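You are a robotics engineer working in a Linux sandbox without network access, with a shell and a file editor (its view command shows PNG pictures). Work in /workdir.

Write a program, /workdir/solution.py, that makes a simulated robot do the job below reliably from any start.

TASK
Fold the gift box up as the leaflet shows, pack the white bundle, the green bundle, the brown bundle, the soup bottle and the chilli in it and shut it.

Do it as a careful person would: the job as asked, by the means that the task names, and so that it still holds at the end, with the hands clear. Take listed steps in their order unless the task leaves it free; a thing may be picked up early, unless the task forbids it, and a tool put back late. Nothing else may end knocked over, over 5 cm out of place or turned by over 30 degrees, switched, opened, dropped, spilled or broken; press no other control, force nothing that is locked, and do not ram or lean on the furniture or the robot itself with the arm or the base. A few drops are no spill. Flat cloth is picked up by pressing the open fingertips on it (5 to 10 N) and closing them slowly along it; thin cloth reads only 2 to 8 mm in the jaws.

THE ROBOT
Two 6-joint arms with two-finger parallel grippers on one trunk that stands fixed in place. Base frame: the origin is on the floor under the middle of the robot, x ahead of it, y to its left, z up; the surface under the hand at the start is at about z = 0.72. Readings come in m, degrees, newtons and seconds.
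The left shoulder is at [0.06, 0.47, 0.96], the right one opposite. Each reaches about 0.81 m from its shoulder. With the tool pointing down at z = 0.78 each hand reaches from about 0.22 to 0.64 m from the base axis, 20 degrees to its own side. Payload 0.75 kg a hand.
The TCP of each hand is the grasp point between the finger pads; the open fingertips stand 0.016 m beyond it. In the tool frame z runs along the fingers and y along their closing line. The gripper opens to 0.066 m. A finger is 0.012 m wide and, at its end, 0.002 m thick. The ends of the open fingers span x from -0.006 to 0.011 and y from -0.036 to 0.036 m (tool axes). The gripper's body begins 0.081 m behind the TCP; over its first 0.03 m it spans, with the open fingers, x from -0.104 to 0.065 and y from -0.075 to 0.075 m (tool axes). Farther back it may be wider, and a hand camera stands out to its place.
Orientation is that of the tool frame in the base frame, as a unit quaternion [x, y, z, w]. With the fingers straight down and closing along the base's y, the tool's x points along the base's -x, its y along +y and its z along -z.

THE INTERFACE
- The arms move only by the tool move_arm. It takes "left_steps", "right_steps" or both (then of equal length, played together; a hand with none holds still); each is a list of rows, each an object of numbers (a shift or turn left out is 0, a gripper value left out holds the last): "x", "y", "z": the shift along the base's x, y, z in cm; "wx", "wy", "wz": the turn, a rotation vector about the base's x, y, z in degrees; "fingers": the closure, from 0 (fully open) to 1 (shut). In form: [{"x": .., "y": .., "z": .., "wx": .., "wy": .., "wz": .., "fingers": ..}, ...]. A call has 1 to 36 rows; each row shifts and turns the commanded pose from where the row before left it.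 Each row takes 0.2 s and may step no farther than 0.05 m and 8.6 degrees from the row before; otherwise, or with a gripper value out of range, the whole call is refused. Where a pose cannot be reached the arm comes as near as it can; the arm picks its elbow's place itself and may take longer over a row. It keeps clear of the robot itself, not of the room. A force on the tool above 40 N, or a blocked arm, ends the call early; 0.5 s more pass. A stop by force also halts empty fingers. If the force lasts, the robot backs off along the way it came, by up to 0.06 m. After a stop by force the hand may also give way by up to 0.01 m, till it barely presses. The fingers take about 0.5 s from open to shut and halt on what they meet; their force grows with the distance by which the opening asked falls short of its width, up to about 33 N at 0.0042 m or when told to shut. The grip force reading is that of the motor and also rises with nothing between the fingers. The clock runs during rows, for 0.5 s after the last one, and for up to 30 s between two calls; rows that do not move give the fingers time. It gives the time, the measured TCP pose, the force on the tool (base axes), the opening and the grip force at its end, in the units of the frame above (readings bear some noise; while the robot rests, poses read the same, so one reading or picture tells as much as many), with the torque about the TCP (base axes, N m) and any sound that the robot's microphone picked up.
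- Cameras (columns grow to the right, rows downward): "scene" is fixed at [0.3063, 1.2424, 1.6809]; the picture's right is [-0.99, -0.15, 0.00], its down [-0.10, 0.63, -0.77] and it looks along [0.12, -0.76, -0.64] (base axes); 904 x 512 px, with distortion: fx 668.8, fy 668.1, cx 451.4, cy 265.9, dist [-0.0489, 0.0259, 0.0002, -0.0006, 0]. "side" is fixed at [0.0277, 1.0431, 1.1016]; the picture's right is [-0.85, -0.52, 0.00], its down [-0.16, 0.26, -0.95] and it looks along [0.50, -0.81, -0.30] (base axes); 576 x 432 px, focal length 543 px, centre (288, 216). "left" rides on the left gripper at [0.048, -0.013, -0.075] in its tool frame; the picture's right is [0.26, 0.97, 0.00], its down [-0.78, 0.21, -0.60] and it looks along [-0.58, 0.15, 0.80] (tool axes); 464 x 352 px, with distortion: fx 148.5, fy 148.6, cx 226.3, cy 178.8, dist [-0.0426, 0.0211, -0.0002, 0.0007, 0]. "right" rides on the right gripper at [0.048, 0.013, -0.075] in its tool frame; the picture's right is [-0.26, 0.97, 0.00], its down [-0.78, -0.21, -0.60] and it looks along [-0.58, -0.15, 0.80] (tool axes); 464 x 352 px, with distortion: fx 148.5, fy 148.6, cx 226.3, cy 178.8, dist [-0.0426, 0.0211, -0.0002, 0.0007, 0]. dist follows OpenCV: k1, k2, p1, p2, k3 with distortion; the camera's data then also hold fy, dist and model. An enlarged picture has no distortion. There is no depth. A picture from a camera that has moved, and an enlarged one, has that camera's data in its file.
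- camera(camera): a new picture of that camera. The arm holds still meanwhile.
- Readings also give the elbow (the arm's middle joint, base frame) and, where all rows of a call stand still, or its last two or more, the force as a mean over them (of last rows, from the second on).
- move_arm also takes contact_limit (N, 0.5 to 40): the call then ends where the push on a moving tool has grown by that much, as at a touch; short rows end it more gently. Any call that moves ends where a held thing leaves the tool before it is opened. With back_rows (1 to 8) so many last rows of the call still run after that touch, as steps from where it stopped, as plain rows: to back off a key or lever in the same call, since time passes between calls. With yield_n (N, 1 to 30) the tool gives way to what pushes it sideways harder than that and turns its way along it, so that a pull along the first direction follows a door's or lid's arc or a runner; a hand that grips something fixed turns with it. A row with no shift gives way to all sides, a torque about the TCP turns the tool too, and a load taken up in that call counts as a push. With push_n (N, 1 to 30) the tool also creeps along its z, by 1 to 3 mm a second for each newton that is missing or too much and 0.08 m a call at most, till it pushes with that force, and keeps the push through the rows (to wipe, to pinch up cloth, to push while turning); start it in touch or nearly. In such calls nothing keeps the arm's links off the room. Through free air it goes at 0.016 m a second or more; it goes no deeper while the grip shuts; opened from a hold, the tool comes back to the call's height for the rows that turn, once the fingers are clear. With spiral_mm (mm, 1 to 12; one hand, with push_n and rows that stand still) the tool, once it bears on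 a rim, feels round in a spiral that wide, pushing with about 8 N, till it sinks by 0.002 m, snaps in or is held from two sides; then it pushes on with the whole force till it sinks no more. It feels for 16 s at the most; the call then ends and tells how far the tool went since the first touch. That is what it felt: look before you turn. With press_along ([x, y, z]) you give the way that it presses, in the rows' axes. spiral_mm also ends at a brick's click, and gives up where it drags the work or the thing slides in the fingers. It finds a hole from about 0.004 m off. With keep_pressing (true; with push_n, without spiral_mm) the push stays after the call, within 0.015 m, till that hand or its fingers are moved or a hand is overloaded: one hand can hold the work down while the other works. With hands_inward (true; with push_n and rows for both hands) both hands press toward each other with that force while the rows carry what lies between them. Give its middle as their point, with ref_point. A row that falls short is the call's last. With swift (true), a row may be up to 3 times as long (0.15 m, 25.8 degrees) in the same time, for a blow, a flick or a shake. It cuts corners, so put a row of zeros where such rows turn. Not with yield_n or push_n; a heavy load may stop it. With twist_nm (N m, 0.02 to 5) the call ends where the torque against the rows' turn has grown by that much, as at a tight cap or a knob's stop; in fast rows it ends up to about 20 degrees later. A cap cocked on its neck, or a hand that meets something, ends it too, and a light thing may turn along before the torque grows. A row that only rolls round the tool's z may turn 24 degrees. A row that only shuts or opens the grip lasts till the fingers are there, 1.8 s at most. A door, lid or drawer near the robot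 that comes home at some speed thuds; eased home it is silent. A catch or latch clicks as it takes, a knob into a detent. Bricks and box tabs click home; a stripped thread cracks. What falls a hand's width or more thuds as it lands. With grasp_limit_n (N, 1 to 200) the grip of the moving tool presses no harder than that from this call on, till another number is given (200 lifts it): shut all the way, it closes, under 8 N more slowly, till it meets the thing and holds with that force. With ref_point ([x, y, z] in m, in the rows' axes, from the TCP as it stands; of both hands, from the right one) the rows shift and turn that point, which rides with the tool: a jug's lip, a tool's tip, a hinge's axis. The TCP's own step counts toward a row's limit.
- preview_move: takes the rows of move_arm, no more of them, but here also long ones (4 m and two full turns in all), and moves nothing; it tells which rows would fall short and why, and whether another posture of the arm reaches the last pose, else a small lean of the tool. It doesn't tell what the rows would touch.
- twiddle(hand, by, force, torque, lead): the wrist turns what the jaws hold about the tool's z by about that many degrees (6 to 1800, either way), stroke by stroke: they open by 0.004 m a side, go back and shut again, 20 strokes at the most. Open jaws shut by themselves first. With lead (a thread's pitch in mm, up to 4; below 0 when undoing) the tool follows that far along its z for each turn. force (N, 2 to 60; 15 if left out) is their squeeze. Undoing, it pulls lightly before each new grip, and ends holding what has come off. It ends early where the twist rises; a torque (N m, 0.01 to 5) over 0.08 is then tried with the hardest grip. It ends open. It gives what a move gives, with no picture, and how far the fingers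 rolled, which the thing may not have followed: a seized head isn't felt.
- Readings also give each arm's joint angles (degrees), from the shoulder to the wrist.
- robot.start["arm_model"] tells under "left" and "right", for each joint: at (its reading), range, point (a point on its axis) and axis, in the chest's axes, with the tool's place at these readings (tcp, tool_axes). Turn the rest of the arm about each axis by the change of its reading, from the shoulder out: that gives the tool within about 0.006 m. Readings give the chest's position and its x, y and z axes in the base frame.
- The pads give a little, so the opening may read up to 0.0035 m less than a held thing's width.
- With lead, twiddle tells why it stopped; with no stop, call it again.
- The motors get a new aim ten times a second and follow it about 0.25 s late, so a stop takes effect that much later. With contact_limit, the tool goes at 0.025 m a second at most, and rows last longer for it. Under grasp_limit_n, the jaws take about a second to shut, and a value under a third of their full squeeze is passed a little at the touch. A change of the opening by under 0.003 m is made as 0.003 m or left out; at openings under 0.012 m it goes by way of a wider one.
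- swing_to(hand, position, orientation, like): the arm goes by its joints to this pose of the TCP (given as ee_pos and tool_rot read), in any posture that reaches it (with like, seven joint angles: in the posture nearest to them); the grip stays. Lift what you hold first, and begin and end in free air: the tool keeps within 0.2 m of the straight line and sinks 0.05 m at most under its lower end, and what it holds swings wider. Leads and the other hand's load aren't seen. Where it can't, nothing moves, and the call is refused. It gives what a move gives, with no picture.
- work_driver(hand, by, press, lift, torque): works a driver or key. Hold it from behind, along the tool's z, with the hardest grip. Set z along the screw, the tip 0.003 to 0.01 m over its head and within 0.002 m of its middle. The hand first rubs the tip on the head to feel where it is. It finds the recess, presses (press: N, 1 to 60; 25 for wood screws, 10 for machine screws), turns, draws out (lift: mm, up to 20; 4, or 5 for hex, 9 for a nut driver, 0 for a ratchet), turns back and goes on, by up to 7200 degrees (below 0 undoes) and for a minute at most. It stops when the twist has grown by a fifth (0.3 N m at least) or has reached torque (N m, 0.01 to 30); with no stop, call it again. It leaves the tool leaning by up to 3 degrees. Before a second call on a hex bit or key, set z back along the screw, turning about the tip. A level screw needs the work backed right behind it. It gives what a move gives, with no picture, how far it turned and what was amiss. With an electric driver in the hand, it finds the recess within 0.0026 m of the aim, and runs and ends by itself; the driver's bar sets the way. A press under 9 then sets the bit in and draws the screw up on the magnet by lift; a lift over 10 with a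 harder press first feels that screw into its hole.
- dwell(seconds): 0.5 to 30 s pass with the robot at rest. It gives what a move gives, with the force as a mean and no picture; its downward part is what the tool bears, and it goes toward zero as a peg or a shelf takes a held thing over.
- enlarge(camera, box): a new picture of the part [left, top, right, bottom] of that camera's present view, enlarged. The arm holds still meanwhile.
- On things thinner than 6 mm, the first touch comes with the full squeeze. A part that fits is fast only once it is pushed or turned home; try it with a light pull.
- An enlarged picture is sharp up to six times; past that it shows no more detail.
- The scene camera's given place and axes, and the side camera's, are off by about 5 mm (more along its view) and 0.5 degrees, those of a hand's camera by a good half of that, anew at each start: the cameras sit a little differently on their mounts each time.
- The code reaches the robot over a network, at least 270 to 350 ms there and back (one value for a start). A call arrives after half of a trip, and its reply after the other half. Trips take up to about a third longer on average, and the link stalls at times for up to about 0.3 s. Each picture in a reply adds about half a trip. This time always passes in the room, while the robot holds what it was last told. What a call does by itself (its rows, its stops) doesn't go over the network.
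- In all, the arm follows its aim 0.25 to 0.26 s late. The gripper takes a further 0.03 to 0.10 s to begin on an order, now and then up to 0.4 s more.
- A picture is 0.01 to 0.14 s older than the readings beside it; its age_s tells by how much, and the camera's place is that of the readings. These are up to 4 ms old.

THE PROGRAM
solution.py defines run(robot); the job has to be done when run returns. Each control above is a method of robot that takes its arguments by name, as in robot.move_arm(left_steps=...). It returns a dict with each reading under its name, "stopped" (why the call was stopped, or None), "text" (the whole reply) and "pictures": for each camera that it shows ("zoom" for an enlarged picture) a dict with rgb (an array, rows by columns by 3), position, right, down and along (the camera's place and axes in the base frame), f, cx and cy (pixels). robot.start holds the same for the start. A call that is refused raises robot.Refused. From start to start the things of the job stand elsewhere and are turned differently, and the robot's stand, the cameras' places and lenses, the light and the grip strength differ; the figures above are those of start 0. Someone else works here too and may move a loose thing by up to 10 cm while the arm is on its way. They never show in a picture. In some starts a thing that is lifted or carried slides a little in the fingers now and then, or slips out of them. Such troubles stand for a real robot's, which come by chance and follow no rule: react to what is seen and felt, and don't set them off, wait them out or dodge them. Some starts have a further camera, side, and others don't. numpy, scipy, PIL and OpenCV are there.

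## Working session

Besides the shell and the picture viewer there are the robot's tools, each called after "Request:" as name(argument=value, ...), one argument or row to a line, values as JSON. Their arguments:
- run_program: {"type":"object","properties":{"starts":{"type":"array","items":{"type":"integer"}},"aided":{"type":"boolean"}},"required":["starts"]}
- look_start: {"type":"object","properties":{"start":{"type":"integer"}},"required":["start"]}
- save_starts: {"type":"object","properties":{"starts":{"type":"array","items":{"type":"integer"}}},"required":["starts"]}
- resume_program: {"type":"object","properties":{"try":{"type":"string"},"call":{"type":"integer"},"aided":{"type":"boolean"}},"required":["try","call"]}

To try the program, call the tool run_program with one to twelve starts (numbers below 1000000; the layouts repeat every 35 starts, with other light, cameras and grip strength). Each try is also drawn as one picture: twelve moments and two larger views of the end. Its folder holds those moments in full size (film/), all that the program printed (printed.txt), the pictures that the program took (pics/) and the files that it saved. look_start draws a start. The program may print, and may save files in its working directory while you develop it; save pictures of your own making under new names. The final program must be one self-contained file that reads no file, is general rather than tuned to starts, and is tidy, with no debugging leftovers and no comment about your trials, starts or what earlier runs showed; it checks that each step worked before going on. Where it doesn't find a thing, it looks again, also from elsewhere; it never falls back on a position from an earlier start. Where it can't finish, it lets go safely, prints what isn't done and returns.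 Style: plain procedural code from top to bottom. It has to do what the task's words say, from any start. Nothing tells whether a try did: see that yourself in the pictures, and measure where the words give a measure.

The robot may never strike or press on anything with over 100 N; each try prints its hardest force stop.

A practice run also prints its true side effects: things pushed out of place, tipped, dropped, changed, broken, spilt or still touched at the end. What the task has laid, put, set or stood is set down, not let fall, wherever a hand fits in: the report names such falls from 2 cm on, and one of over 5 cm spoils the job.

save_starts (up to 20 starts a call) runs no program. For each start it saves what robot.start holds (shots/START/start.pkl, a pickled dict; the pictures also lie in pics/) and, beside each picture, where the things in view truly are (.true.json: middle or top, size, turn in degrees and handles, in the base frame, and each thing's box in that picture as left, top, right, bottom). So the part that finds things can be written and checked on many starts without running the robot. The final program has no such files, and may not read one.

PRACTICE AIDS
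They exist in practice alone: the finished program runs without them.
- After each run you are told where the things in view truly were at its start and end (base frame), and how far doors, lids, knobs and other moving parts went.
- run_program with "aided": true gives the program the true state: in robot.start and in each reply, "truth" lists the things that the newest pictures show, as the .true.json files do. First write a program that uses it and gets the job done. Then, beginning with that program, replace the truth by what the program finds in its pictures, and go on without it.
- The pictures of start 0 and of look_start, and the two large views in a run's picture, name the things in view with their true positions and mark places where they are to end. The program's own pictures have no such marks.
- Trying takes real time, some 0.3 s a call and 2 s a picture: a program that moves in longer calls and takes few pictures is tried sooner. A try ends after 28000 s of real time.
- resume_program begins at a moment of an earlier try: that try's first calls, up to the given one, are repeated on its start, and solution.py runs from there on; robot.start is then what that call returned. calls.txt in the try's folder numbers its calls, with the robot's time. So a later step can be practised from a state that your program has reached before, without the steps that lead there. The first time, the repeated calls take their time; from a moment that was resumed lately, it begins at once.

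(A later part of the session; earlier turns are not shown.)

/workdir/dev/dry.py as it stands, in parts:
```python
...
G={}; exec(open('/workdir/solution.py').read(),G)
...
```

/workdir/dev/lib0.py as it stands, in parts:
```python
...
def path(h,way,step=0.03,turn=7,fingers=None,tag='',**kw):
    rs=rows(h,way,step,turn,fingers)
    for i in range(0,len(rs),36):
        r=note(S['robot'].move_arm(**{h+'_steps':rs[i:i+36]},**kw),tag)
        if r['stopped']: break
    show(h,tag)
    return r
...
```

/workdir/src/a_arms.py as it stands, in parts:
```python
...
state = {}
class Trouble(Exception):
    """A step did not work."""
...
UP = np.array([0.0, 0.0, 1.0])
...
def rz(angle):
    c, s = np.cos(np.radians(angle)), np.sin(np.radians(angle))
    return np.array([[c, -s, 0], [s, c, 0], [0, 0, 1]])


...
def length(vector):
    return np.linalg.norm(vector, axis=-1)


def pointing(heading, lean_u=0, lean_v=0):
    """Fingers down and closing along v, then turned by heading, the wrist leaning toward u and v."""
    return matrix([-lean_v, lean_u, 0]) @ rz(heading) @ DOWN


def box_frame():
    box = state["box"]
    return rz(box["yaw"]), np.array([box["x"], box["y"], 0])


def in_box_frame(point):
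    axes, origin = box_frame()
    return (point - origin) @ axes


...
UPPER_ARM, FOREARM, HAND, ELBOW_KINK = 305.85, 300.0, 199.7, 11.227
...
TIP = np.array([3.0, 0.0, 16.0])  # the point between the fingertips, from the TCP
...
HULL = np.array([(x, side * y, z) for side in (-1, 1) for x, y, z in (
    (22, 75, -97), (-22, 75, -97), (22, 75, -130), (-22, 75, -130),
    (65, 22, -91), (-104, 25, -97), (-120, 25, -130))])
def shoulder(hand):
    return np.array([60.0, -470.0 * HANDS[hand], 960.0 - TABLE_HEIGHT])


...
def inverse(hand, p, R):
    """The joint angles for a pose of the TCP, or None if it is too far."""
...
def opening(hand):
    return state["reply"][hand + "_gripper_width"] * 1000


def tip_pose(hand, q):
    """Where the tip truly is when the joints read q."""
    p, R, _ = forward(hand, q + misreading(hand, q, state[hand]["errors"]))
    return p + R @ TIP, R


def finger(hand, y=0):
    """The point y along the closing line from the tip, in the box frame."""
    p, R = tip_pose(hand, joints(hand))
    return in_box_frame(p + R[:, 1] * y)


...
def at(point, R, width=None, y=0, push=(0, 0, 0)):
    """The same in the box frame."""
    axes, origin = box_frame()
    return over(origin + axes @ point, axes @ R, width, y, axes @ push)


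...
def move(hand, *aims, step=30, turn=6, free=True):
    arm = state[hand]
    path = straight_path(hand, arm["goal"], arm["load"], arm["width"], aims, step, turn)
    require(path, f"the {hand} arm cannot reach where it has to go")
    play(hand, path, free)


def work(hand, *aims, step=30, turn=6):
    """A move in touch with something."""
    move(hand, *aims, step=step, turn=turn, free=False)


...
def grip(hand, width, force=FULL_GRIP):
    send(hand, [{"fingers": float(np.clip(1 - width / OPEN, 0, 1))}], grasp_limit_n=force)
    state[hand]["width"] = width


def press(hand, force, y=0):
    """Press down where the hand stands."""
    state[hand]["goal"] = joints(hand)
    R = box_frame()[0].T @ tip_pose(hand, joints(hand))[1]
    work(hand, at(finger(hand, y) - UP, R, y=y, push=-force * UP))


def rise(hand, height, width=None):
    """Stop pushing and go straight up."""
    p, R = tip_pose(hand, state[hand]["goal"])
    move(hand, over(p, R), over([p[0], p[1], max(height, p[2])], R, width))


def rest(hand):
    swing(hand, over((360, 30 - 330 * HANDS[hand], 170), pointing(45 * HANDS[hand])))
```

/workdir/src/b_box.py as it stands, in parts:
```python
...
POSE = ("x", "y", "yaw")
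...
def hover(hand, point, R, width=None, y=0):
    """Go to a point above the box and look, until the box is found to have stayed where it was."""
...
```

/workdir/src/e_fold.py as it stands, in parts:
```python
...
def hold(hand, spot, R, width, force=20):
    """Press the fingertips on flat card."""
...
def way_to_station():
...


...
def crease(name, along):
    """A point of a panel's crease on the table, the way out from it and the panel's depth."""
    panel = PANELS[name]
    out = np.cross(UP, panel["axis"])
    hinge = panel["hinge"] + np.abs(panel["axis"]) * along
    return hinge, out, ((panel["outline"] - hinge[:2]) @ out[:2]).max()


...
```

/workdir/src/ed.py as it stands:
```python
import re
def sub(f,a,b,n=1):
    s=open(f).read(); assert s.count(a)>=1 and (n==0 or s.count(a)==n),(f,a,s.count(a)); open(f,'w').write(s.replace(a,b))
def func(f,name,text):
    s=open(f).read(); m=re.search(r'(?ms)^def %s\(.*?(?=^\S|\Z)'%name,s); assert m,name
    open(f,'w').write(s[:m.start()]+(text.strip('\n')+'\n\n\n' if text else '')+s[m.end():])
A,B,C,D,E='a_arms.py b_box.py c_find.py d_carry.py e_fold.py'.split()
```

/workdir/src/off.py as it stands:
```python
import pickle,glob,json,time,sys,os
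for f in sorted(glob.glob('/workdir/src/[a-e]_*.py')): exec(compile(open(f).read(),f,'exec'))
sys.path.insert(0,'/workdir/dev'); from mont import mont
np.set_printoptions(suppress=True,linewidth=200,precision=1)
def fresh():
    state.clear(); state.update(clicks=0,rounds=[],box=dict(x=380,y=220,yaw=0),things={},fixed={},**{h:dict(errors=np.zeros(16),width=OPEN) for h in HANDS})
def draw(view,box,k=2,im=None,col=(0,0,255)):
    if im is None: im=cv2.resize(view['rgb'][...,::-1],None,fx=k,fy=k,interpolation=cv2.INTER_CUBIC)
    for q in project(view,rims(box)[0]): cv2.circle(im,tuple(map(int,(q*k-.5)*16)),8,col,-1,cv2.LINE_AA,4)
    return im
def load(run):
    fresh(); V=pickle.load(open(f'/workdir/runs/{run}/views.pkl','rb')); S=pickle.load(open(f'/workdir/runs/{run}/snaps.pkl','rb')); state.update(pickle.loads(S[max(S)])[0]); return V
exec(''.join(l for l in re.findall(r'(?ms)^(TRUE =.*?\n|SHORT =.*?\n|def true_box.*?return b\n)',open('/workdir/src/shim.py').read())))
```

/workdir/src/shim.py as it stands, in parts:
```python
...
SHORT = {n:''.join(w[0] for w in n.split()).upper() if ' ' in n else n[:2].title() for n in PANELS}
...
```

```bash
cd /workdir/src && python3 - <<'EOF'
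from ed import *
func(E,'pry','''
def pry(hand, name, along, heading):
    """Lift a flat panel's edge: one finger stands on the crease, the other rocks the edge up.

    First the hand leans outward till the inner finger slips, which shows that the outer one is on the table.
    """
    hinge, out, depth = crease(name, along)
    inner = -np.sign(pointing(heading)[:, 1] @ out) / 2
    width, point = depth + 11, hinge - 6.5 * out

    def leaning(angle):
        return pointing(heading, *(angle * out[:2]))

    for lean, force in ((3, 12), (2.5, 12), (1.5, 11), (3.5, 12), (0.5, 12), (3, 14), (2, 10), (4.5, 12)):
        R, y = leaning(lean), inner * width
        hover(hand, point + 100 * UP, R, width, y)
        move(hand, at(point + 25 * UP, R, y=y))
        move(hand, at(point + 10 * UP, R, y=y), step=8)
        work(hand, at(point + 3 * UP, R, y=y), step=2)
        press(hand, 20, y)
        grip(hand, 0, force)
        gripped, pivot = opening(hand), finger(hand, inner * opening(hand))
        while opening(hand) > max(gripped - 1.5, depth - 2) and lean < 8:
            lean += 0.5
            work(hand, at(pivot, leaning(lean), y=inner * gripped, push=-21 * UP))
        y = inner * opening(hand)
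        pivot = finger(hand, y)
        if -9 < opening(hand) - depth < 9:
            work(hand, *[at(pivot, leaning(a), y=y, push=-21 * UP) for a in (*np.arange(lean, -1.2, -0.4), -36)], turn=3)
            if opening(hand) > depth - 12:
                R = leaning(-36)
                move(hand, at(pivot, R, width, y, push=-10 * UP), at(pivot + 8 * UP, R, y=y),
                     at(pivot + 80 * UP, leaning(-15), y=y))
                state["box"][name] = 16
                return
        press(hand, 0)
        rise(hand, 100)
        if length(way_to_station() * [1, 1, 3]) > 12:
            rest(hand)
            slide(state["station"])
    raise Trouble(f"the {name} panel can't be lifted off the table")
''')
EOF
cat > x_rec.py <<'EOF'
def main():
    global play0, slide, calibrate
    REC=[]; p0=play0
    def play0(hand,path,free):
        f=sys._getframe(1); names=[]
        while f.f_code.co_name!='main':
            if f.f_code.co_name not in('play','move','work','wrapped','swing','steps','press'): names.append(f.f_code.co_name[:10]+(':'+SHORT[f.f_locals['name']] if f.f_locals.get('name') in SHORT else ''))
            f=f.f_back
        if 'rest' not in names:
            for q,_,w in path[-1:] if names[0]=='hover' else path:
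                p,R=tip_pose(hand,q); REC.append((state['station'],' '.join(names[::-1]),hand,in_box_frame(p),box_frame()[0].T@R))
        p0(hand,path,free)
    def slide(st):
        state['station']=st; state['box'].update(zip(POSE,st)); A=box_frame()[0].T
        hold('left',(0,25),A@pointing(90,0,20),0); rise('left',120); hold('right',(0,-25),A@pointing(90,0,-20),0); rise('right',120); rest('right')
    state['rounds']=[0]
    try:
        for s in STEPS[2:]:
            if s is not pack_things: s()
    finally: pickle.dump(REC,open('rec.pkl','wb'))
EOF
cat > marg.py <<'EOF'
exec(open('/workdir/src/off.py').read()); fresh()
REC=pickle.load(open('/workdir/tmp/rec.pkl','rb')); G={}
for st,n,h,p,R in REC:
    A=rz(st[2]); P=A@p+[st[0],st[1],0]; R=A@R; w=P-R@TIP-HAND*R[:,2]-shoulder(h); q=inverse(h,P-R@TIP,R); H=HULL@R.T+P
    G.setdefault((st,n,h),[]).append((605.8-length(w),q[4],175-abs(q[5]),126-q[4],70-q[1],H[:,0].min(),-H[:,0].max(),H[:,2].min()))
print('reach q5 q6lim q5lim q2lim xmin xmax zmin')
for k,v in G.items():
    m=np.min(v,0); bad=m<[25,25,12,8,8,195,-590,25]
    if bad.any(): print(k[1],k[2][0],' '.join(('*%d' if b else '%d')%abs(x) for x,b in zip(m,bad)))
EOF
./mk x_rec.py; python3 dry.py 9; python3 marg.py
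```

```text
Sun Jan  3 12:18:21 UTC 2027
9 DONE 282 t806 {'x': 399, 'y': 111, 'yaw': 15, 'Fr': 0, 'To': 0, 'In': 0, 'Ba': 0, 'FS': 0, 'FFE': 0, 'NS': 0, 'NBE': 0, 'NFE': 0}
reach q5 q6lim q5lim q2lim xmin xmax zmin
raise_side slide hold r 34 50 130 65 *7 320 470 65
raise_side slide rise r 31 50 130 62 *7 320 470 65
raise_side pry:FS hover l 28 81 125 44 16 444 *599 188
raise_side pry:FS l *18 34 122 46 *2 372 *609 52
raise_side pry:NS hover l 154 56 155 69 41 *182 337 188
raise_side pry:NS l 89 40 126 47 17 *172 410 52
raise_side:NS fold_up:NS push_over:NS l 164 27 25 79 33 *185 434 80
raise_side:FS fold_up:FS push_over:FS l 63 43 46 63 15 342 *592 80
turn_ears_ twist_ear:FFE r *16 64 59 48 *5 378 569 126
turn_ears_ twist_ear:NFE hover r 185 55 13 70 48 *192 348 201
turn_ears_ twist_ear:NFE r 118 43 13 71 28 *192 435 126
roll_inner r *15 41 132 41 *1 374 584 80
lock_front hold_wall_ hover l 60 55 *11 70 24 208 363 173
lock_front hold_wall_ l 61 48 *9 71 19 208 363 116
lock_front rise l 60 48 *9 70 19 208 363 116
lock_front rise r *20 79 132 34 *5 395 584 80
raise_wing pry:FW hover l 38 79 117 46 18 451 *603 188
raise_wing pry:FW l 26 26 115 49 *5 380 *613 50
raise_wing pry:NW l 134 28 113 50 23 *192 425 50
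raise_wing:NW fold_up:NW push_over:NW l 201 *22 46 82 35 212 450 80
raise_wing:FW fold_up:FW push_over:FW l 80 39 59 64 18 355 *593 80
lift_lid l *1 32 123 *1 *7 337 523 36
shut_lid rise l *16 69 122 43 11 337 523 140
```

```bash
cd /workdir && ls && ls src && wc -l src/*.py && cat src/a_arms.py
```

```text
__pycache__
dev
pics
runs
shots
solution.py
src
start0
tmp
a_arms.py
b_box.py
c_find.py
d_carry.py
dry.py
e_fold.py
ed.py
marg.py
mk
off.py
shim.py
t1.py
t2.py
t3.py
t4.py
x_full.py
x_in.py
x_rec.py
  320 src/a_arms.py
  358 src/b_box.py
  108 src/c_find.py
  226 src/d_carry.py
   32 src/dry.py
  398 src/e_fold.py
    7 src/ed.py
    9 src/marg.py
   13 src/off.py
  106 src/shim.py
   17 src/t1.py
   13 src/t2.py
   14 src/t3.py
   29 src/t4.py
    2 src/x_full.py
   32 src/x_in.py
   20 src/x_rec.py
 1704 total
"""Fold the gift box, pack the five things in it and shut it.

Lengths are in mm, angles in degrees and forces in N. The table frame is the base frame with z = 0
on the table. The box frame lies under the middle of the box's floor, with u along the front wall
and v toward the lid. Card springs back, so every crease is first folded well past its final angle.
"""
import itertools
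import re

import cv2
import numpy as np
from scipy.optimize import least_squares
from scipy.spatial.transform import Rotation

# What is known so far: the robot, its last reply, each arm, the box and the things to pack.
state = {}


class Trouble(Exception):
    """A step did not work."""


def require(condition, complaint):
    if not condition:
        raise Trouble(complaint)


# ---------------------------------------------------------------------------------------- geometry

UP = np.array([0.0, 0.0, 1.0])
DOWN = np.diag([-1.0, 1.0, -1.0])


def rx(angle):
    c, s = np.cos(np.radians(angle)), np.sin(np.radians(angle))
    return np.array([[1, 0, 0], [0, c, -s], [0, s, c]])


def ry(angle):
    c, s = np.cos(np.radians(angle)), np.sin(np.radians(angle))
    return np.array([[c, 0, s], [0, 1, 0], [-s, 0, c]])


def rz(angle):
    c, s = np.cos(np.radians(angle)), np.sin(np.radians(angle))
    return np.array([[c, -s, 0], [s, c, 0], [0, 0, 1]])


def matrix(turn):
    return Rotation.from_rotvec(np.radians(turn)).as_matrix()


def turn_of(R):
    return Rotation.from_matrix(R).as_rotvec(degrees=True)


def length(vector):
    return np.linalg.norm(vector, axis=-1)


def pointing(heading, lean_u=0, lean_v=0):
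    """Fingers down and closing along v, then turned by heading, the wrist leaning toward u and v."""
    return matrix([-lean_v, lean_u, 0]) @ rz(heading) @ DOWN


def box_frame():
    box = state["box"]
    return rz(box["yaw"]), np.array([box["x"], box["y"], 0])


def in_box_frame(point):
    axes, origin = box_frame()
    return (point - origin) @ axes


# -------------------------------------------------------------------------------------------- arms

HANDS = {"left": -1, "right": 1}
TABLE_HEIGHT = 720
UPPER_ARM, FOREARM, HAND, ELBOW_KINK = 305.85, 300.0, 199.7, 11.227
LIMITS = np.array([[-175, 175], [-104, 70], [2, 178], [-175, 175], [-105, 126], [-175, 175]])
STIFFNESS = np.array([43, 265, 227, 78, 37, 10.4]) * 1000  # N mm per radian
TIP = np.array([3.0, 0.0, 16.0])  # the point between the fingertips, from the TCP
OPEN = 66
FULL_GRIP = 200
# Corners of the gripper's body and of its cameras, from the tip, in tool axes.
HULL = np.array([(x, side * y, z) for side in (-1, 1) for x, y, z in (
    (22, 75, -97), (-22, 75, -97), (22, 75, -130), (-22, 75, -130),
    (65, 22, -91), (-104, 25, -97), (-120, 25, -130))])


def shoulder(hand):
    return np.array([60.0, -470.0 * HANDS[hand], 960.0 - TABLE_HEIGHT])


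def forward(hand, q):
    """The TCP's place, the tool's axes and the Jacobian at the joint angles q."""
    s = HANDS[hand]
    R1 = rz(s * q[0])
    R3 = R1 @ ry(q[1] + q[2] - 90)
    R4 = R3 @ rx(s * q[3])
    R = R4 @ ry(q[4]) @ rx(s * q[5]) @ ry(90)
    base = shoulder(hand)
    elbow = base + R1 @ ry(q[1] + ELBOW_KINK) @ UP * UPPER_ARM
    wrist = elbow + R3[:, 0] * FOREARM
    p = wrist + R[:, 2] * HAND
    axes = np.array([s * UP, R1[:, 1], R1[:, 1], s * R3[:, 0], R4[:, 1], s * R[:, 2]])
    pivots = np.array([base, base, elbow, wrist, wrist, wrist])
    return p, R, np.r_[np.cross(axes, p - pivots).T, axes.T]


def inverse(hand, p, R):
    """The joint angles for a pose of the TCP, or None if it is too far."""
    s = HANDS[hand]
    wrist = p - HAND * R[:, 2] - shoulder(hand)
    c = (wrist @ wrist - UPPER_ARM ** 2 - FOREARM ** 2) / (2 * UPPER_ARM * FOREARM)
    if abs(c) > 1:
        return None
    inward = np.arctan2(FOREARM * np.sqrt(1 - c * c), UPPER_ARM + FOREARM * c)
    q1 = np.degrees(np.arctan2(wrist[1], wrist[0]))
    q2 = np.degrees(np.arctan2(length(wrist[:2]), wrist[2]) - inward) - ELBOW_KINK
    q3 = np.degrees(np.arccos(c)) + ELBOW_KINK
    M = (rz(q1) @ ry(q2 + q3 - 90)).T @ R @ ry(-90)
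    q4, q5, q6 = np.degrees([np.arctan2(M[1, 0], -M[2, 0]), np.arccos(np.clip(M[0, 0], -1, 1)),
                             np.arctan2(M[0, 1], M[0, 2])])
    return np.array([s * q1, q2, q3, s * q4, q5, s * q6])


def levers(hand, q):
    """The level distances (m) from each joint's axis to the TCP and to the wrist."""
    _, R, J = forward(hand, q)
    return J[2] / 1000, (J[2] - HAND * np.cross(J[3:].T, R[:, 2])[:, 2]) / 1000


def misreading(hand, q, errors):
    """How far the joints truly lie from their readings: fixed offsets, and flex under the weight."""
    tool, wrist = levers(hand, q)
    return errors[:6] + np.r_[0, errors[6:10] * [wrist[1], wrist[2], tool[3], tool[4]], 0]


def lead(hand, q, load):
    """How far the command must lead each joint to bear the weight and a load, and its friction."""
    tool, wrist = levers(hand, q)
    _, R, J = forward(hand, q)
    torque = J.T @ np.r_[load[:3], load[3:] + np.cross(R @ TIP, load[:3])]
    sag = [0, 2.7 * wrist[1], 2.37 * wrist[2] - 0.56 * tool[2], 2.9 * tool[3], 4.5 * tool[4], 0]
    give = np.degrees(torque / STIFFNESS)
    friction = [0.34, max(0.15, abs(1.55 * wrist[1] + 0.5 * give[1])), 0.19 + abs(0.87 * wrist[2] + 0.45 * give[2]),
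                0.16, 0.09, 0.32]
    return sag + give, np.array(friction)


def joints(hand):
    """The joint readings, refined with the TCP's finer reading."""
    reply = state["reply"]
    q = np.delete(reply[hand + "_joint angles"], 2).astype(float)
    p, _, J = forward(hand, q)
    miss = np.array(reply[hand + "_ee_pos"]) * 1000 - TABLE_HEIGHT * UP - p
    q[:3] += np.degrees(np.linalg.lstsq(J[:3, :3], miss, rcond=0.05)[0])
    return q


def opening(hand):
    return state["reply"][hand + "_gripper_width"] * 1000


def tip_pose(hand, q):
    """Where the tip truly is when the joints read q."""
    p, R, _ = forward(hand, q + misreading(hand, q, state[hand]["errors"]))
    return p + R @ TIP, R


def finger(hand, y=0):
    """The point y along the closing line from the tip, in the box frame."""
    p, R = tip_pose(hand, joints(hand))
    return in_box_frame(p + R[:, 1] * y)


def solve(hand, p, R):
    """The readings at which the tip truly has this pose, or None."""
    q = inverse(hand, p - R @ TIP, R)
    if q is None:
        return None
    errors = state[hand]["errors"]
    q = q - misreading(hand, q - misreading(hand, q, errors), errors)
    within = (q > LIMITS[:, 0] + 1.5).all() and (q < LIMITS[:, 1] - 1.5).all()
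    return q if within and q[4] > 7 else None


def over(point, R, width=None, y=0, push=(0, 0, 0)):
    """An aim in the table frame for the point y along the closing line, pushing there with a force."""
    arm = R[:, 1] * y
    return dict(p=point - arm, R=R, width=width, load=np.r_[push, np.cross(arm, push)])


def at(point, R, width=None, y=0, push=(0, 0, 0)):
    """The same in the box frame."""
    axes, origin = box_frame()
    return over(origin + axes @ point, axes @ R, width, y, axes @ push)


def send(hand, rows, **options):
    state["reply"] = state["robot"].move_arm(**{hand + "_steps": rows}, **options)
    state["clicks"] += state["reply"]["text"].count("click")
    return state["reply"]


def wait(seconds):
    state["reply"] = state["robot"].dwell(seconds=seconds)
    state["clicks"] += state["reply"]["text"].count("click")


def start_afresh(hand):
    """Take the arm as it stands, as the robot does after a stop."""
    q = joints(hand)
    load = np.zeros(6)
    state[hand].update(goal=q, command=q + 0.6 * lead(hand, q, load)[0], load=load, moves=0)


def play(hand, path, free):
    """Drive through a path of (joints, load, width). A move through free air also learns its miss."""
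    arm = state[hand]
    last = joints(hand) if free and not arm["load"].any() else arm["goal"]
    ahead, friction = lead(hand, last, arm["load"])
    side = np.clip((arm["command"] - last - ahead) / friction, -1, 1)
    p, R, _ = forward(hand, arm["command"])
    path = [(last, arm["load"], arm["width"])] + path
    rows, reached = [], []
    for i, (q, load, width) in enumerate(path):
        ahead, friction = lead(hand, q, load)
        side = np.clip(side + (path[max(i, 1)][0] - path[max(i, 1) - 1][0]) / 0.02, -1, 1)
        command = np.clip(q + ahead + side * friction, LIMITS[:, 0] + 0.5, LIMITS[:, 1] - 0.5)
        next_p, next_R, _ = forward(hand, command)
        step = np.r_[(next_p - p) / 10, turn_of(next_R @ R.T)]
        parts = int(max(length(step[:3]) / 4.9, length(step[3:]) / 8.5)) + 1
        row = dict(zip(("x", "y", "z", "wx", "wy", "wz"), map(float, step / parts)))
        if width != arm["width"]:
            row["fingers"] = float(np.clip(1 - width / OPEN, 0, 1))
        rows += [row] * parts
        reached += [i] * parts
        p, R = next_p, next_R
        arm.update(command=command, goal=q, load=load, width=width)
    for first in range(0, len(rows), 36):
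        reply = send(hand, rows[first:first + 36])
        if reply["stopped"] or "out of reach" in reply["text"]:
            start_afresh(hand)
            if free and not reply["stopped"] and length(forward(hand, arm["goal"])[0] - p) < 25:
                return
            require("left the tool" in reply["text"], f"the {hand} arm was stopped on its way")
            row = re.search(r"in row (\d+)", reply["text"])
            done = min(first + (int(row.group(1)) if row else 36), len(rows) - 1)
            arm["width"] = None
            return play(hand, path[reached[done]:], free)
    if free and not arm["load"].any():
        arm["command"] = command + (joints(hand) - q) * (0.35 if arm["moves"] > 1 else 0.8)
        arm["moves"] += 1


def straight_path(hand, q, load, width, aims, step, turn):
    """The path from the joints q through the aims, in steps of at most step and turn, or None."""
    p, R = tip_pose(hand, q)
    path = []
    for aim in aims:
        shift, spin, more = aim["p"] - p, turn_of(aim["R"] @ R.T), aim["load"] - load
        wider = 0 if aim["width"] is None else aim["width"] - width
        count = int(np.ceil(max(1, length(shift) / step, length(spin) / turn, length(more[:3]) / 10)))
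        for t in np.arange(1, count + 1) / count:
            before, q = q, solve(hand, p + shift * t, matrix(spin * t) @ R)
            if q is None or np.abs(q - before).max() > 90:
                return None
            path.append((q, load + more * t, width + wider * t))
        p, R, load, width = aim["p"], aim["R"], aim["load"], width + wider
    return path


def move(hand, *aims, step=30, turn=6, free=True):
    arm = state[hand]
    path = straight_path(hand, arm["goal"], arm["load"], arm["width"], aims, step, turn)
    require(path, f"the {hand} arm cannot reach where it has to go")
    play(hand, path, free)


def work(hand, *aims, step=30, turn=6):
    """A move in touch with something."""
    move(hand, *aims, step=step, turn=turn, free=False)


def swing(hand, aim):
    """Go through free air by the joints."""
    arm = state[hand]
    q = solve(hand, aim["p"], aim["R"])
    require(q is not None, f"the {hand} arm cannot reach where it has to go")
    way = q - arm["goal"]
    count = int(max(np.abs(way) @ [1.6, 1.6, 1.2, 0.5, 0.5, 0.5], np.abs(way).max()) / 7) + 1
    width = arm["width"] if aim["width"] is None else aim["width"]
    play(hand, [(arm["goal"] + way * (i + 1) / count, np.zeros(6), width) for i in range(count)], True)


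def grip(hand, width, force=FULL_GRIP):
    send(hand, [{"fingers": float(np.clip(1 - width / OPEN, 0, 1))}], grasp_limit_n=force)
    state[hand]["width"] = width


def press(hand, force, y=0):
    """Press down where the hand stands."""
    state[hand]["goal"] = joints(hand)
    R = box_frame()[0].T @ tip_pose(hand, joints(hand))[1]
    work(hand, at(finger(hand, y) - UP, R, y=y, push=-force * UP))


def rise(hand, height, width=None):
    """Stop pushing and go straight up."""
    p, R = tip_pose(hand, state[hand]["goal"])
    move(hand, over(p, R), over([p[0], p[1], max(height, p[2])], R, width))


def rest(hand):
    swing(hand, over((360, 30 - 330 * HANDS[hand], 170), pointing(45 * HANDS[hand])))
```

```bash
cd /workdir && cat src/e_fold.py
```

```text
# ------------------------------------------------------------------------------------------ folding

# Where the box lies (x, y, yaw) for each part of the work, so that both arms reach what they have to.
SIDES_STATION, FRONT_STATION, LID_STATION = (393, 85, 5), (380, 0, 0), (403, -72, 0)


def hold(hand, spot, R, width, force=20):
    """Press the fingertips on flat card."""
    hover(hand, (*spot, 120), R, OPEN)
    move(hand, at((*spot, 70), R, width), at((*spot, 15), R))
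    work(hand, at((*spot, 3), R), step=3)
    press(hand, force)
    require(finger(hand)[2] < 10, f"the {hand} hand did not get down to the card")


def way_to_station():
    return state["station"] - np.array([state["box"][key] for key in POSE])


def drag(hand, poses, pull):
    """Pull the box through these poses (x, y, yaw) under the pressing fingertips, and let go."""
    point, R = finger(hand), tip_pose(hand, joints(hand))[1]
    for pose in poses + poses[-1:]:
        state["box"].update(zip(POSE, pose))
        start, end = tip_pose(hand, joints(hand))[0], at(point, R)["p"]
        push = pull * (end - start) / max(4, length(end - start)) - 14 * UP
        work(hand, over(start, R, push=push), over(end, R, push=push), step=12)
    press(hand, 0)
    rise(hand, 120)


def slide(station):
    """Drag the box to a station by its floor, and turn it by its lid while the other hand pins the floor."""
    state["station"] = station
    pin = np.array([0, -25, 0])
    for slack in np.linspace(1, 1.5, 10):
        left, right = (box_frame()[0].T @ pointing(90, 0, lean) for lean in (20, -20))
        hover("left", (0, 25, 120), left, OPEN)
        (axes, origin), turn = box_frame(), way_to_station()[2]
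        way = np.r_[station[:2], 0] + rz(station[2]) @ pin - origin - axes @ pin
        if length(way) < 5 * slack and abs(turn) < 2 * slack:
            return
        if length(way) > 12 or abs(turn) < 2 * slack:
            hold("left", (0, 25), left, 0, 14)
            drag("left", [(*(origin + way)[:2], state["box"]["yaw"])], 3.5)
            continue
        spot = np.clip(2.5 * state["box"]["yaw"], -80, 80), 265
        swing("left", at((*spot, 120), pointing(-90)))
        hold("right", pin[:2], right, 0, 7)
        hold("left", spot, pointing(-90), 0, 14)
        axes, origin = box_frame()
        drag("left", [(*(origin + axes @ pin - rz(yaw) @ pin)[:2], yaw)
                      for yaw in state["box"]["yaw"] + turn * np.array([0.6, 1.2])], 5)
        rise("right", 120)
        rest("right")
    raise Trouble("the box can't be slid into place")


def crease(name, along):
    """A point of a panel's crease on the table, the way out from it and the panel's depth."""
    panel = PANELS[name]
    out = np.cross(UP, panel["axis"])
    hinge = panel["hinge"] + np.abs(panel["axis"]) * along
    return hinge, out, ((panel["outline"] - hinge[:2]) @ out[:2]).max()


def pry(hand, name, along, heading):
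    """Lift a flat panel's edge: one finger stands on the crease, the other rocks the edge up.

    First the hand leans outward till the inner finger slips, which shows that the outer one is on the table.
    """
    hinge, out, depth = crease(name, along)
    inner = -np.sign(pointing(heading)[:, 1] @ out) / 2
    width, point = depth + 11, hinge - 6.5 * out

    def leaning(angle):
        return pointing(heading, *(angle * out[:2]))

    for lean, force in ((3, 12), (2.5, 12), (1.5, 11), (3.5, 12), (0.5, 12), (3, 14), (2, 10), (4.5, 12)):
        R, y = leaning(lean), inner * width
        hover(hand, point + 100 * UP, R, width, y)
        move(hand, at(point + 25 * UP, R, y=y))
        move(hand, at(point + 10 * UP, R, y=y), step=8)
        work(hand, at(point + 3 * UP, R, y=y), step=2)
        press(hand, 20, y)
        grip(hand, 0, force)
        gripped, pivot = opening(hand), finger(hand, inner * opening(hand))
        while opening(hand) > max(gripped - 1.5, depth - 2) and lean < 8:
            lean += 0.5
            work(hand, at(pivot, leaning(lean), y=inner * gripped, push=-21 * UP))
        y = inner * opening(hand)
        pivot = finger(hand, y)
        if -9 < opening(hand) - depth < 9:
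            work(hand, *[at(pivot, leaning(a), y=y, push=-21 * UP) for a in (*np.arange(lean, -1.2, -0.4), -36)], turn=3)
            if opening(hand) > depth - 12:
                R = leaning(-36)
                move(hand, at(pivot, R, width, y, push=-10 * UP), at(pivot + 8 * UP, R, y=y),
                     at(pivot + 80 * UP, leaning(-15), y=y))
                state["box"][name] = 16
                return
        press(hand, 0)
        rise(hand, 100)
        if length(way_to_station() * [1, 1, 3]) > 12:
            rest(hand)
            slide(state["station"])
    raise Trouble(f"the {name} panel can't be lifted off the table")


def push_over(hand, name, along, R, end, force=0, seconds=0):
    """Hook a finger under a pried panel, push it over to the angle end, press it there and let go."""
    hinge, out, depth = crease(name, along)
    y = OPEN / 2 * np.sign(R[:, 1] @ out)
    start = state["box"][name]

    def ray(angle):
        return out * np.cos(np.radians(angle)) + UP * np.sin(np.radians(angle))

    def behind(angle):
        reach, below = np.interp(angle, [60, 100], [depth, depth - 9]), np.interp(angle, [60, 100], [16, 0])
        point = hinge + reach * ray(angle) + (HALF_CARD - below) * UP - HALF_CARD * ray(angle + 90)
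        return np.maximum(point, [-np.inf, -np.inf, 3])

    outside = hinge + out * (depth * ray(start) @ out + 8)
    move(hand, at(outside + 80 * UP, R, OPEN, y))
    move(hand, at(outside + max(5, behind(start)[2]) * UP, R, y=y), step=15)
    work(hand, *[at(behind(angle), R, y=y, push=2.5 * ray(max(angle, 60) + 90))
                 for angle in np.linspace(start, end, 12)], step=6)
    if force:
        work(hand, at(behind(end + 8), R, y=y, push=(2.5 + 0.1 * force) * ray(end + 90) - 0.9 * force * UP))
    if seconds:
        wait(seconds)
    clear = behind(0.5 * end) + 5 * out
    move(hand, *[at(point, R, y=y) for point in (behind(110), behind(90), clear, clear + 60 * UP)], step=12)


def fold_up(name, along, R, wanted, attempts):
    """Overfold a pried panel with the left hand until it stays at the wanted angle or beyond."""
    hinge, out, _ = crease(name, along)
    lookout = hinge - 25 * out + 130 * UP
    hover("left", lookout, R, OPEN)
    for attempt in attempts:
        push_over("left", name, along, R, *attempt)
        state["box"][name] = wanted + 5
        state["box"].update({ear: -40 for ear, panel in PANELS.items() if panel["parent"] == name})
        hover("left", lookout, R, OPEN)
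        if state["box"][name] >= wanted:
            return
    raise Trouble(f"the {name} does not stay up")


def twist_ear(hand, name, heading):
    """Take an ear of a standing side by its faces and turn it in, well past the right angle."""
    hinge = PANELS[name]["hinge"]
    s, t = np.sign(hinge[:2])

    def on_ear(angle, height=36):
        turn = rz(s * t * angle)
        return hinge + turn @ [0, t * 36, height], turn @ pointing(heading)

    for _ in range(3):
        hover(hand, *on_ear(-12, 110), OPEN)
        move(hand, at(*on_ear(-12, 80)), at(*on_ear(-12)), step=15)
        grip(hand, 0, 25)
        held = 0.7 < opening(hand) < 8
        if held:
            work(hand, *[at(*on_ear(angle)) for angle in np.linspace(-12, 160, 25)], turn=8)
            held = opening(hand) > 0.7
            work(hand, *[at(*on_ear(angle)) for angle in np.linspace(160, 88, 10)], turn=8)
        grip(hand, 30)
        rise(hand, 110)
        if held:
            state["box"][name] = 83
            return
    raise Trouble(f"the {name} can't be turned in")


def raise_sides():
    slide(SIDES_STATION)
    rest("left")
    calibrate(NEAR_STANDS)
    pry("left", "far side", 45, -90)
    pry("left", "near side", 0, -90)
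    rest("left")
    hold("right", (15, -70), pointing(-90, 0, -30), 20)
    for name, along in (("near side", 20), ("far side", 40)):
        fold_up(name, along, pointing(90, 0, 10), 89, [(140, 20, 15), (142, 21, 30), (144, 21, 30)])


def turn_ears_in():
    twist_ear("left", "far back ear", -90)
    twist_ear("left", "near back ear", 90)
    rise("right", 110)
    rest("right")
    slide(FRONT_STATION)
    hold("left", (0, 25), pointing(90, 0, 20), 40)
    twist_ear("right", "far front ear", 90)
    twist_ear("right", "near front ear", -90)
    rise("left", 130)


FRONT_U = 60  # where along the front wall the right hand works
WALL_TOP = 57


def front_ray(angle):
    return rx(-angle) @ [0, -1, 0]


def lift_front_wall():
    """Get the shut fingers under the front wall and push it upright."""
    pry("right", "inner", 0, 0)
    hold("left", (0, 25), pointing(90, 0, 28), 40)
    R, foot = pointing(0, 0, -42), np.array([FRONT_U, -81.5, HALF_CARD])
    hover("right", (FRONT_U, -150, 110), pointing(60, 0, -15), OPEN)
    move("right", at((FRONT_U, -207, 90), R, 0))
    move("right", at((FRONT_U, -207, 60), R), at((FRONT_U, -207, 5), R), step=15)
    move("right", at((FRONT_U, -188, 4), R), step=5)
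    work("right", *[at(foot + np.interp(a, [0, 60], [104, 90]) * front_ray(a), R, push=1.5 * front_ray(max(a, 45) + 90))
                    for a in np.linspace(5, 88, 16)], step=10)


def roll_inner_wall():
    """Open the fingers to push the inner wall over the ears and down, then pinch both walls at the foot."""
    R, top = pointing(0, 0, -25), np.array([FRONT_U, -81.5, 54.7])
    work("right", at(top + 35 * front_ray(95), R, 0, push=1.5 * front_ray(190)),
         *[at(top + 35 * front_ray(a), R, 52, 26, push=a / 60 * front_ray(a + 90)) for a in range(110, 180, 11)], step=6)
    aims = []
    for z in range(52, 6, -5):
        share, width = np.interp(z, [20, 55], [0, 1]), np.interp(z, [30, 55], [41, 50])
        R = pointing(0, 12 - 12 * share, -25 * share)
        aims.append(at((FRONT_U, -43, z), R, width, width / 2, push=-4 * UP))
    work("right", *aims, step=4)
    for width, force in ((45, 6), (49, 9)):
        if finger("right")[2] > 11:
            work("right", at((FRONT_U, -84, 7), R, width, -width / 2, push=-force * UP), step=2)
    work("right", at((FRONT_U, -84, 7), R, 30, -15, push=-UP), at((FRONT_U, -84, 7), R, 10, -5), step=2)
    grip("right", 0)
    for _ in range(10):
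        if opening("right") > 11:
            wait(2)
    require(7 < opening("right") < 12, "the inner wall did not fold down")
    state["fixed"] = {"front": 90, "top": 78, "inner": 102, "far side": 90, "near side": 90,
                      "far front ear": 90, "near front ear": 90}
    state["box"].update(state["fixed"])


def hold_wall_top(hand, u, R):
    """Press the shut fingertips on the narrow top of the front wall."""
    for v in (-79, -82, -76, -79):
        rise(hand, 110)
        hover(hand, (u, v, 110), R, OPEN)
        move(hand, at((u, v, 85), R, 0), at((u, v, 68), R), step=10)
        work(hand, at((u, v, WALL_TOP - 1), R), at((u, v, WALL_TOP - 3), R, push=-4 * UP), step=3)
        if finger(hand)[2] > WALL_TOP - 4:
            return press(hand, 10)
    raise Trouble("the top of the front wall can't be felt")


def lock_front_wall():
    """Press on the top of the double wall and ease the pinch, till the tabs click home."""
    hold_wall_top("left", -65, pointing(90, -15, 12))
    grip("right", 0, 3)
    for force in range(14, 36, 3):
        if state["clicks"] < 2:
            press("left", force)
    rise("left", 110)
    grip("right", 30)
    rise("right", 110)
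    require(state["clicks"] >= 2, "the tabs did not click home")


def raise_wings_and_flap():
    """The wings must stand square to pass inside the walls; the flap's spring is to hold the lid shut."""
    rest("left")
    slide(LID_STATION)
    rest("right")
    pry("left", "far wing", 240, -90)
    pry("left", "near wing", 240, -90)
    pry("left", "flap", 0, 0)
    hold("right", (-40, 175), pointing(-90, 0, -30), 0)
    for name in ("near wing", "far wing"):
        fold_up(name, 250, pointing(90, 0, 10), 88, [(168, 5), (168, 12, 5), (168, 18, 15)])
    fold_up("flap", 60, pointing(0), 63, [(135,), (145,), (155,)])
    rise("right", 130)
    rest("left")


def on_lid(back, lid, along, above=0):
    """A point of the lid, at these angles of the back wall's and the lid's creases."""
    return np.array([0, 81.5, HALF_CARD]) + rx(back) @ ([0, 53.2, 0] + rx(lid) @ [0, along, above])


def on_flap(back, lid, flap, along, above=0):
    return on_lid(back, lid, 153.1) + rx(back + lid + flap) @ [0, along, above]


def lift_lid():
    """Hold the front wall down, lift the lid by its flap, then get under it and push it upright."""
    R = pointing(0, 0, -35)
    hover("right", (0, -79, 120), R, OPEN)
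    move("right", at((0, -79, 90), R, 0), at((0, -79, 66), R))
    work("right", at((0, -79, 57), R, push=-10 * UP), step=3)
    require(abs(finger("right")[2] - 57) < 6, "the right hand missed the front wall's top")

    def by_flap(back, along=22):
        return on_flap(back, back / 2, 65, along), pointing(0, 0, 25 - 1.5 * back)

    hover("left", *by_flap(0, 110), OPEN)
    move("left", at(*by_flap(0, 80), 50), at(*by_flap(0)))
    grip("left", 0, 25)
    work("left", *[at(*by_flap(a), push=0.7 * rx(a) @ UP) for a in np.linspace(0, 40, 10)], step=15)
    work("left", *[at(*by_flap(a)) for a in np.linspace(40, 15, 5)], step=15)
    held = 0.7 < opening("left") < 8
    grip("left", 50)
    move("left", at(*by_flap(15, 85)))
    require(held, "the lid's flap was not in the fingers")
    R = pointing(0, 0, 42)
    move("left", at((0, 350, 130), pointing(0, 0, 10), 0), at((0, 310, 15), R))
    move("left", at((0, 270, 15), R), step=10)
    aims = []
    for back, lid in np.linspace((14, 0), (88, 30), 14):
        along, above = np.interp(back + lid, [20, 70], [138, 125]), np.interp(back + lid, [20, 70], [-20, -2])
        aims.append(at(on_lid(back, lid, along, above), R, push=0.7 * rx(back + lid) @ UP))
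    work("left", *aims, at(on_lid(88, 35, 95, -2), R), step=15)


def shut_lid():
    """One left finger backs the box and one lowers the lid, while the right hand guides the flap in."""
    def astride(lid, force=1.2):
        return at(on_lid(88, lid, 61, -2), pointing(0, 0, min(45, 98 - lid)), OPEN, -OPEN / 2,
                  push=force * rx(88 + lid) @ UP)

    def lower(first, last):
        work("left", *[astride(lid) for lid in np.linspace(first, last, 8)], step=8)

    R = pointing(0, 0, -35)
    lower(42, 52)
    move("right", at((0, -79, 58), R), at((0, -85, 66), R), at((0, -140, 90), R))
    lower(52, 65)
    move("right", at(on_flap(88, 64, 30, 55), R), at(on_flap(88, 64, 40, 30, -3), R))
    work("right", *[at(on_flap(88, 64, a, 30, -3), R, push=np.interp(a, [70, 110], [0, 1.5]) * rx(153 + a) @ UP)
                    for a in np.linspace(40, 106, 12)], at((0, -66, 64), R, push=(0, 1.2, 0)), step=4)
    lower(65, 79)
    work("right", at((0, -85, 65), R), step=4)
    move("right", at((0, -150, 130), R, OPEN))
    lower(79, 91)
    work("left", astride(91, 5))
    rise("left", 150)
    rest("left")
    state["box"].update(back=88, lid=92, flap=88)
    hover("right", (0, -20, 200), pointing(0, 0, -10), OPEN)
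    rest("right")


def let_go():
    """Stop pushing, open the fingers and lift the hands clear."""
    for hand in HANDS:
        try:
            press(hand, 0)
            grip(hand, min(OPEN, opening(hand) + 20))
            rise(hand, 160)
        except (Trouble, state["robot"].Refused) as trouble:
            print(f"The {hand} hand could not be lifted clear: {trouble}")


def look_around():
    rest("right")
    calibrate(FAR_STANDS)


def pack_things():
    for name in THINGS:
        bring(name, pack=True)


STEPS = [look_around, clear_table, raise_sides, turn_ears_in, lift_front_wall, roll_inner_wall,
         lock_front_wall, raise_wings_and_flap, pack_things, lift_lid, shut_lid]


def begin(robot):
    state.clear()
    state.update(robot=robot, reply=robot.start, clicks=0, rounds=[], searches=0, things={}, fixed={},
                 box=dict(zip(POSE, SIDES_STATION)))
    for hand in HANDS:
        state[hand] = dict(errors=np.zeros(16), width=opening(hand))
        start_afresh(hand)


def run(robot):
    begin(robot)
    for number, step in enumerate(STEPS):
        try:
            step()
        except (Trouble, robot.Refused) as trouble:
            left = ", ".join(step.__name__.replace("_", " ") for step in STEPS[number:])
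            print(f"Stopped: {trouble}. Not done: {left}.")
            return let_go()
    print("The box is folded, packed and shut.")
```

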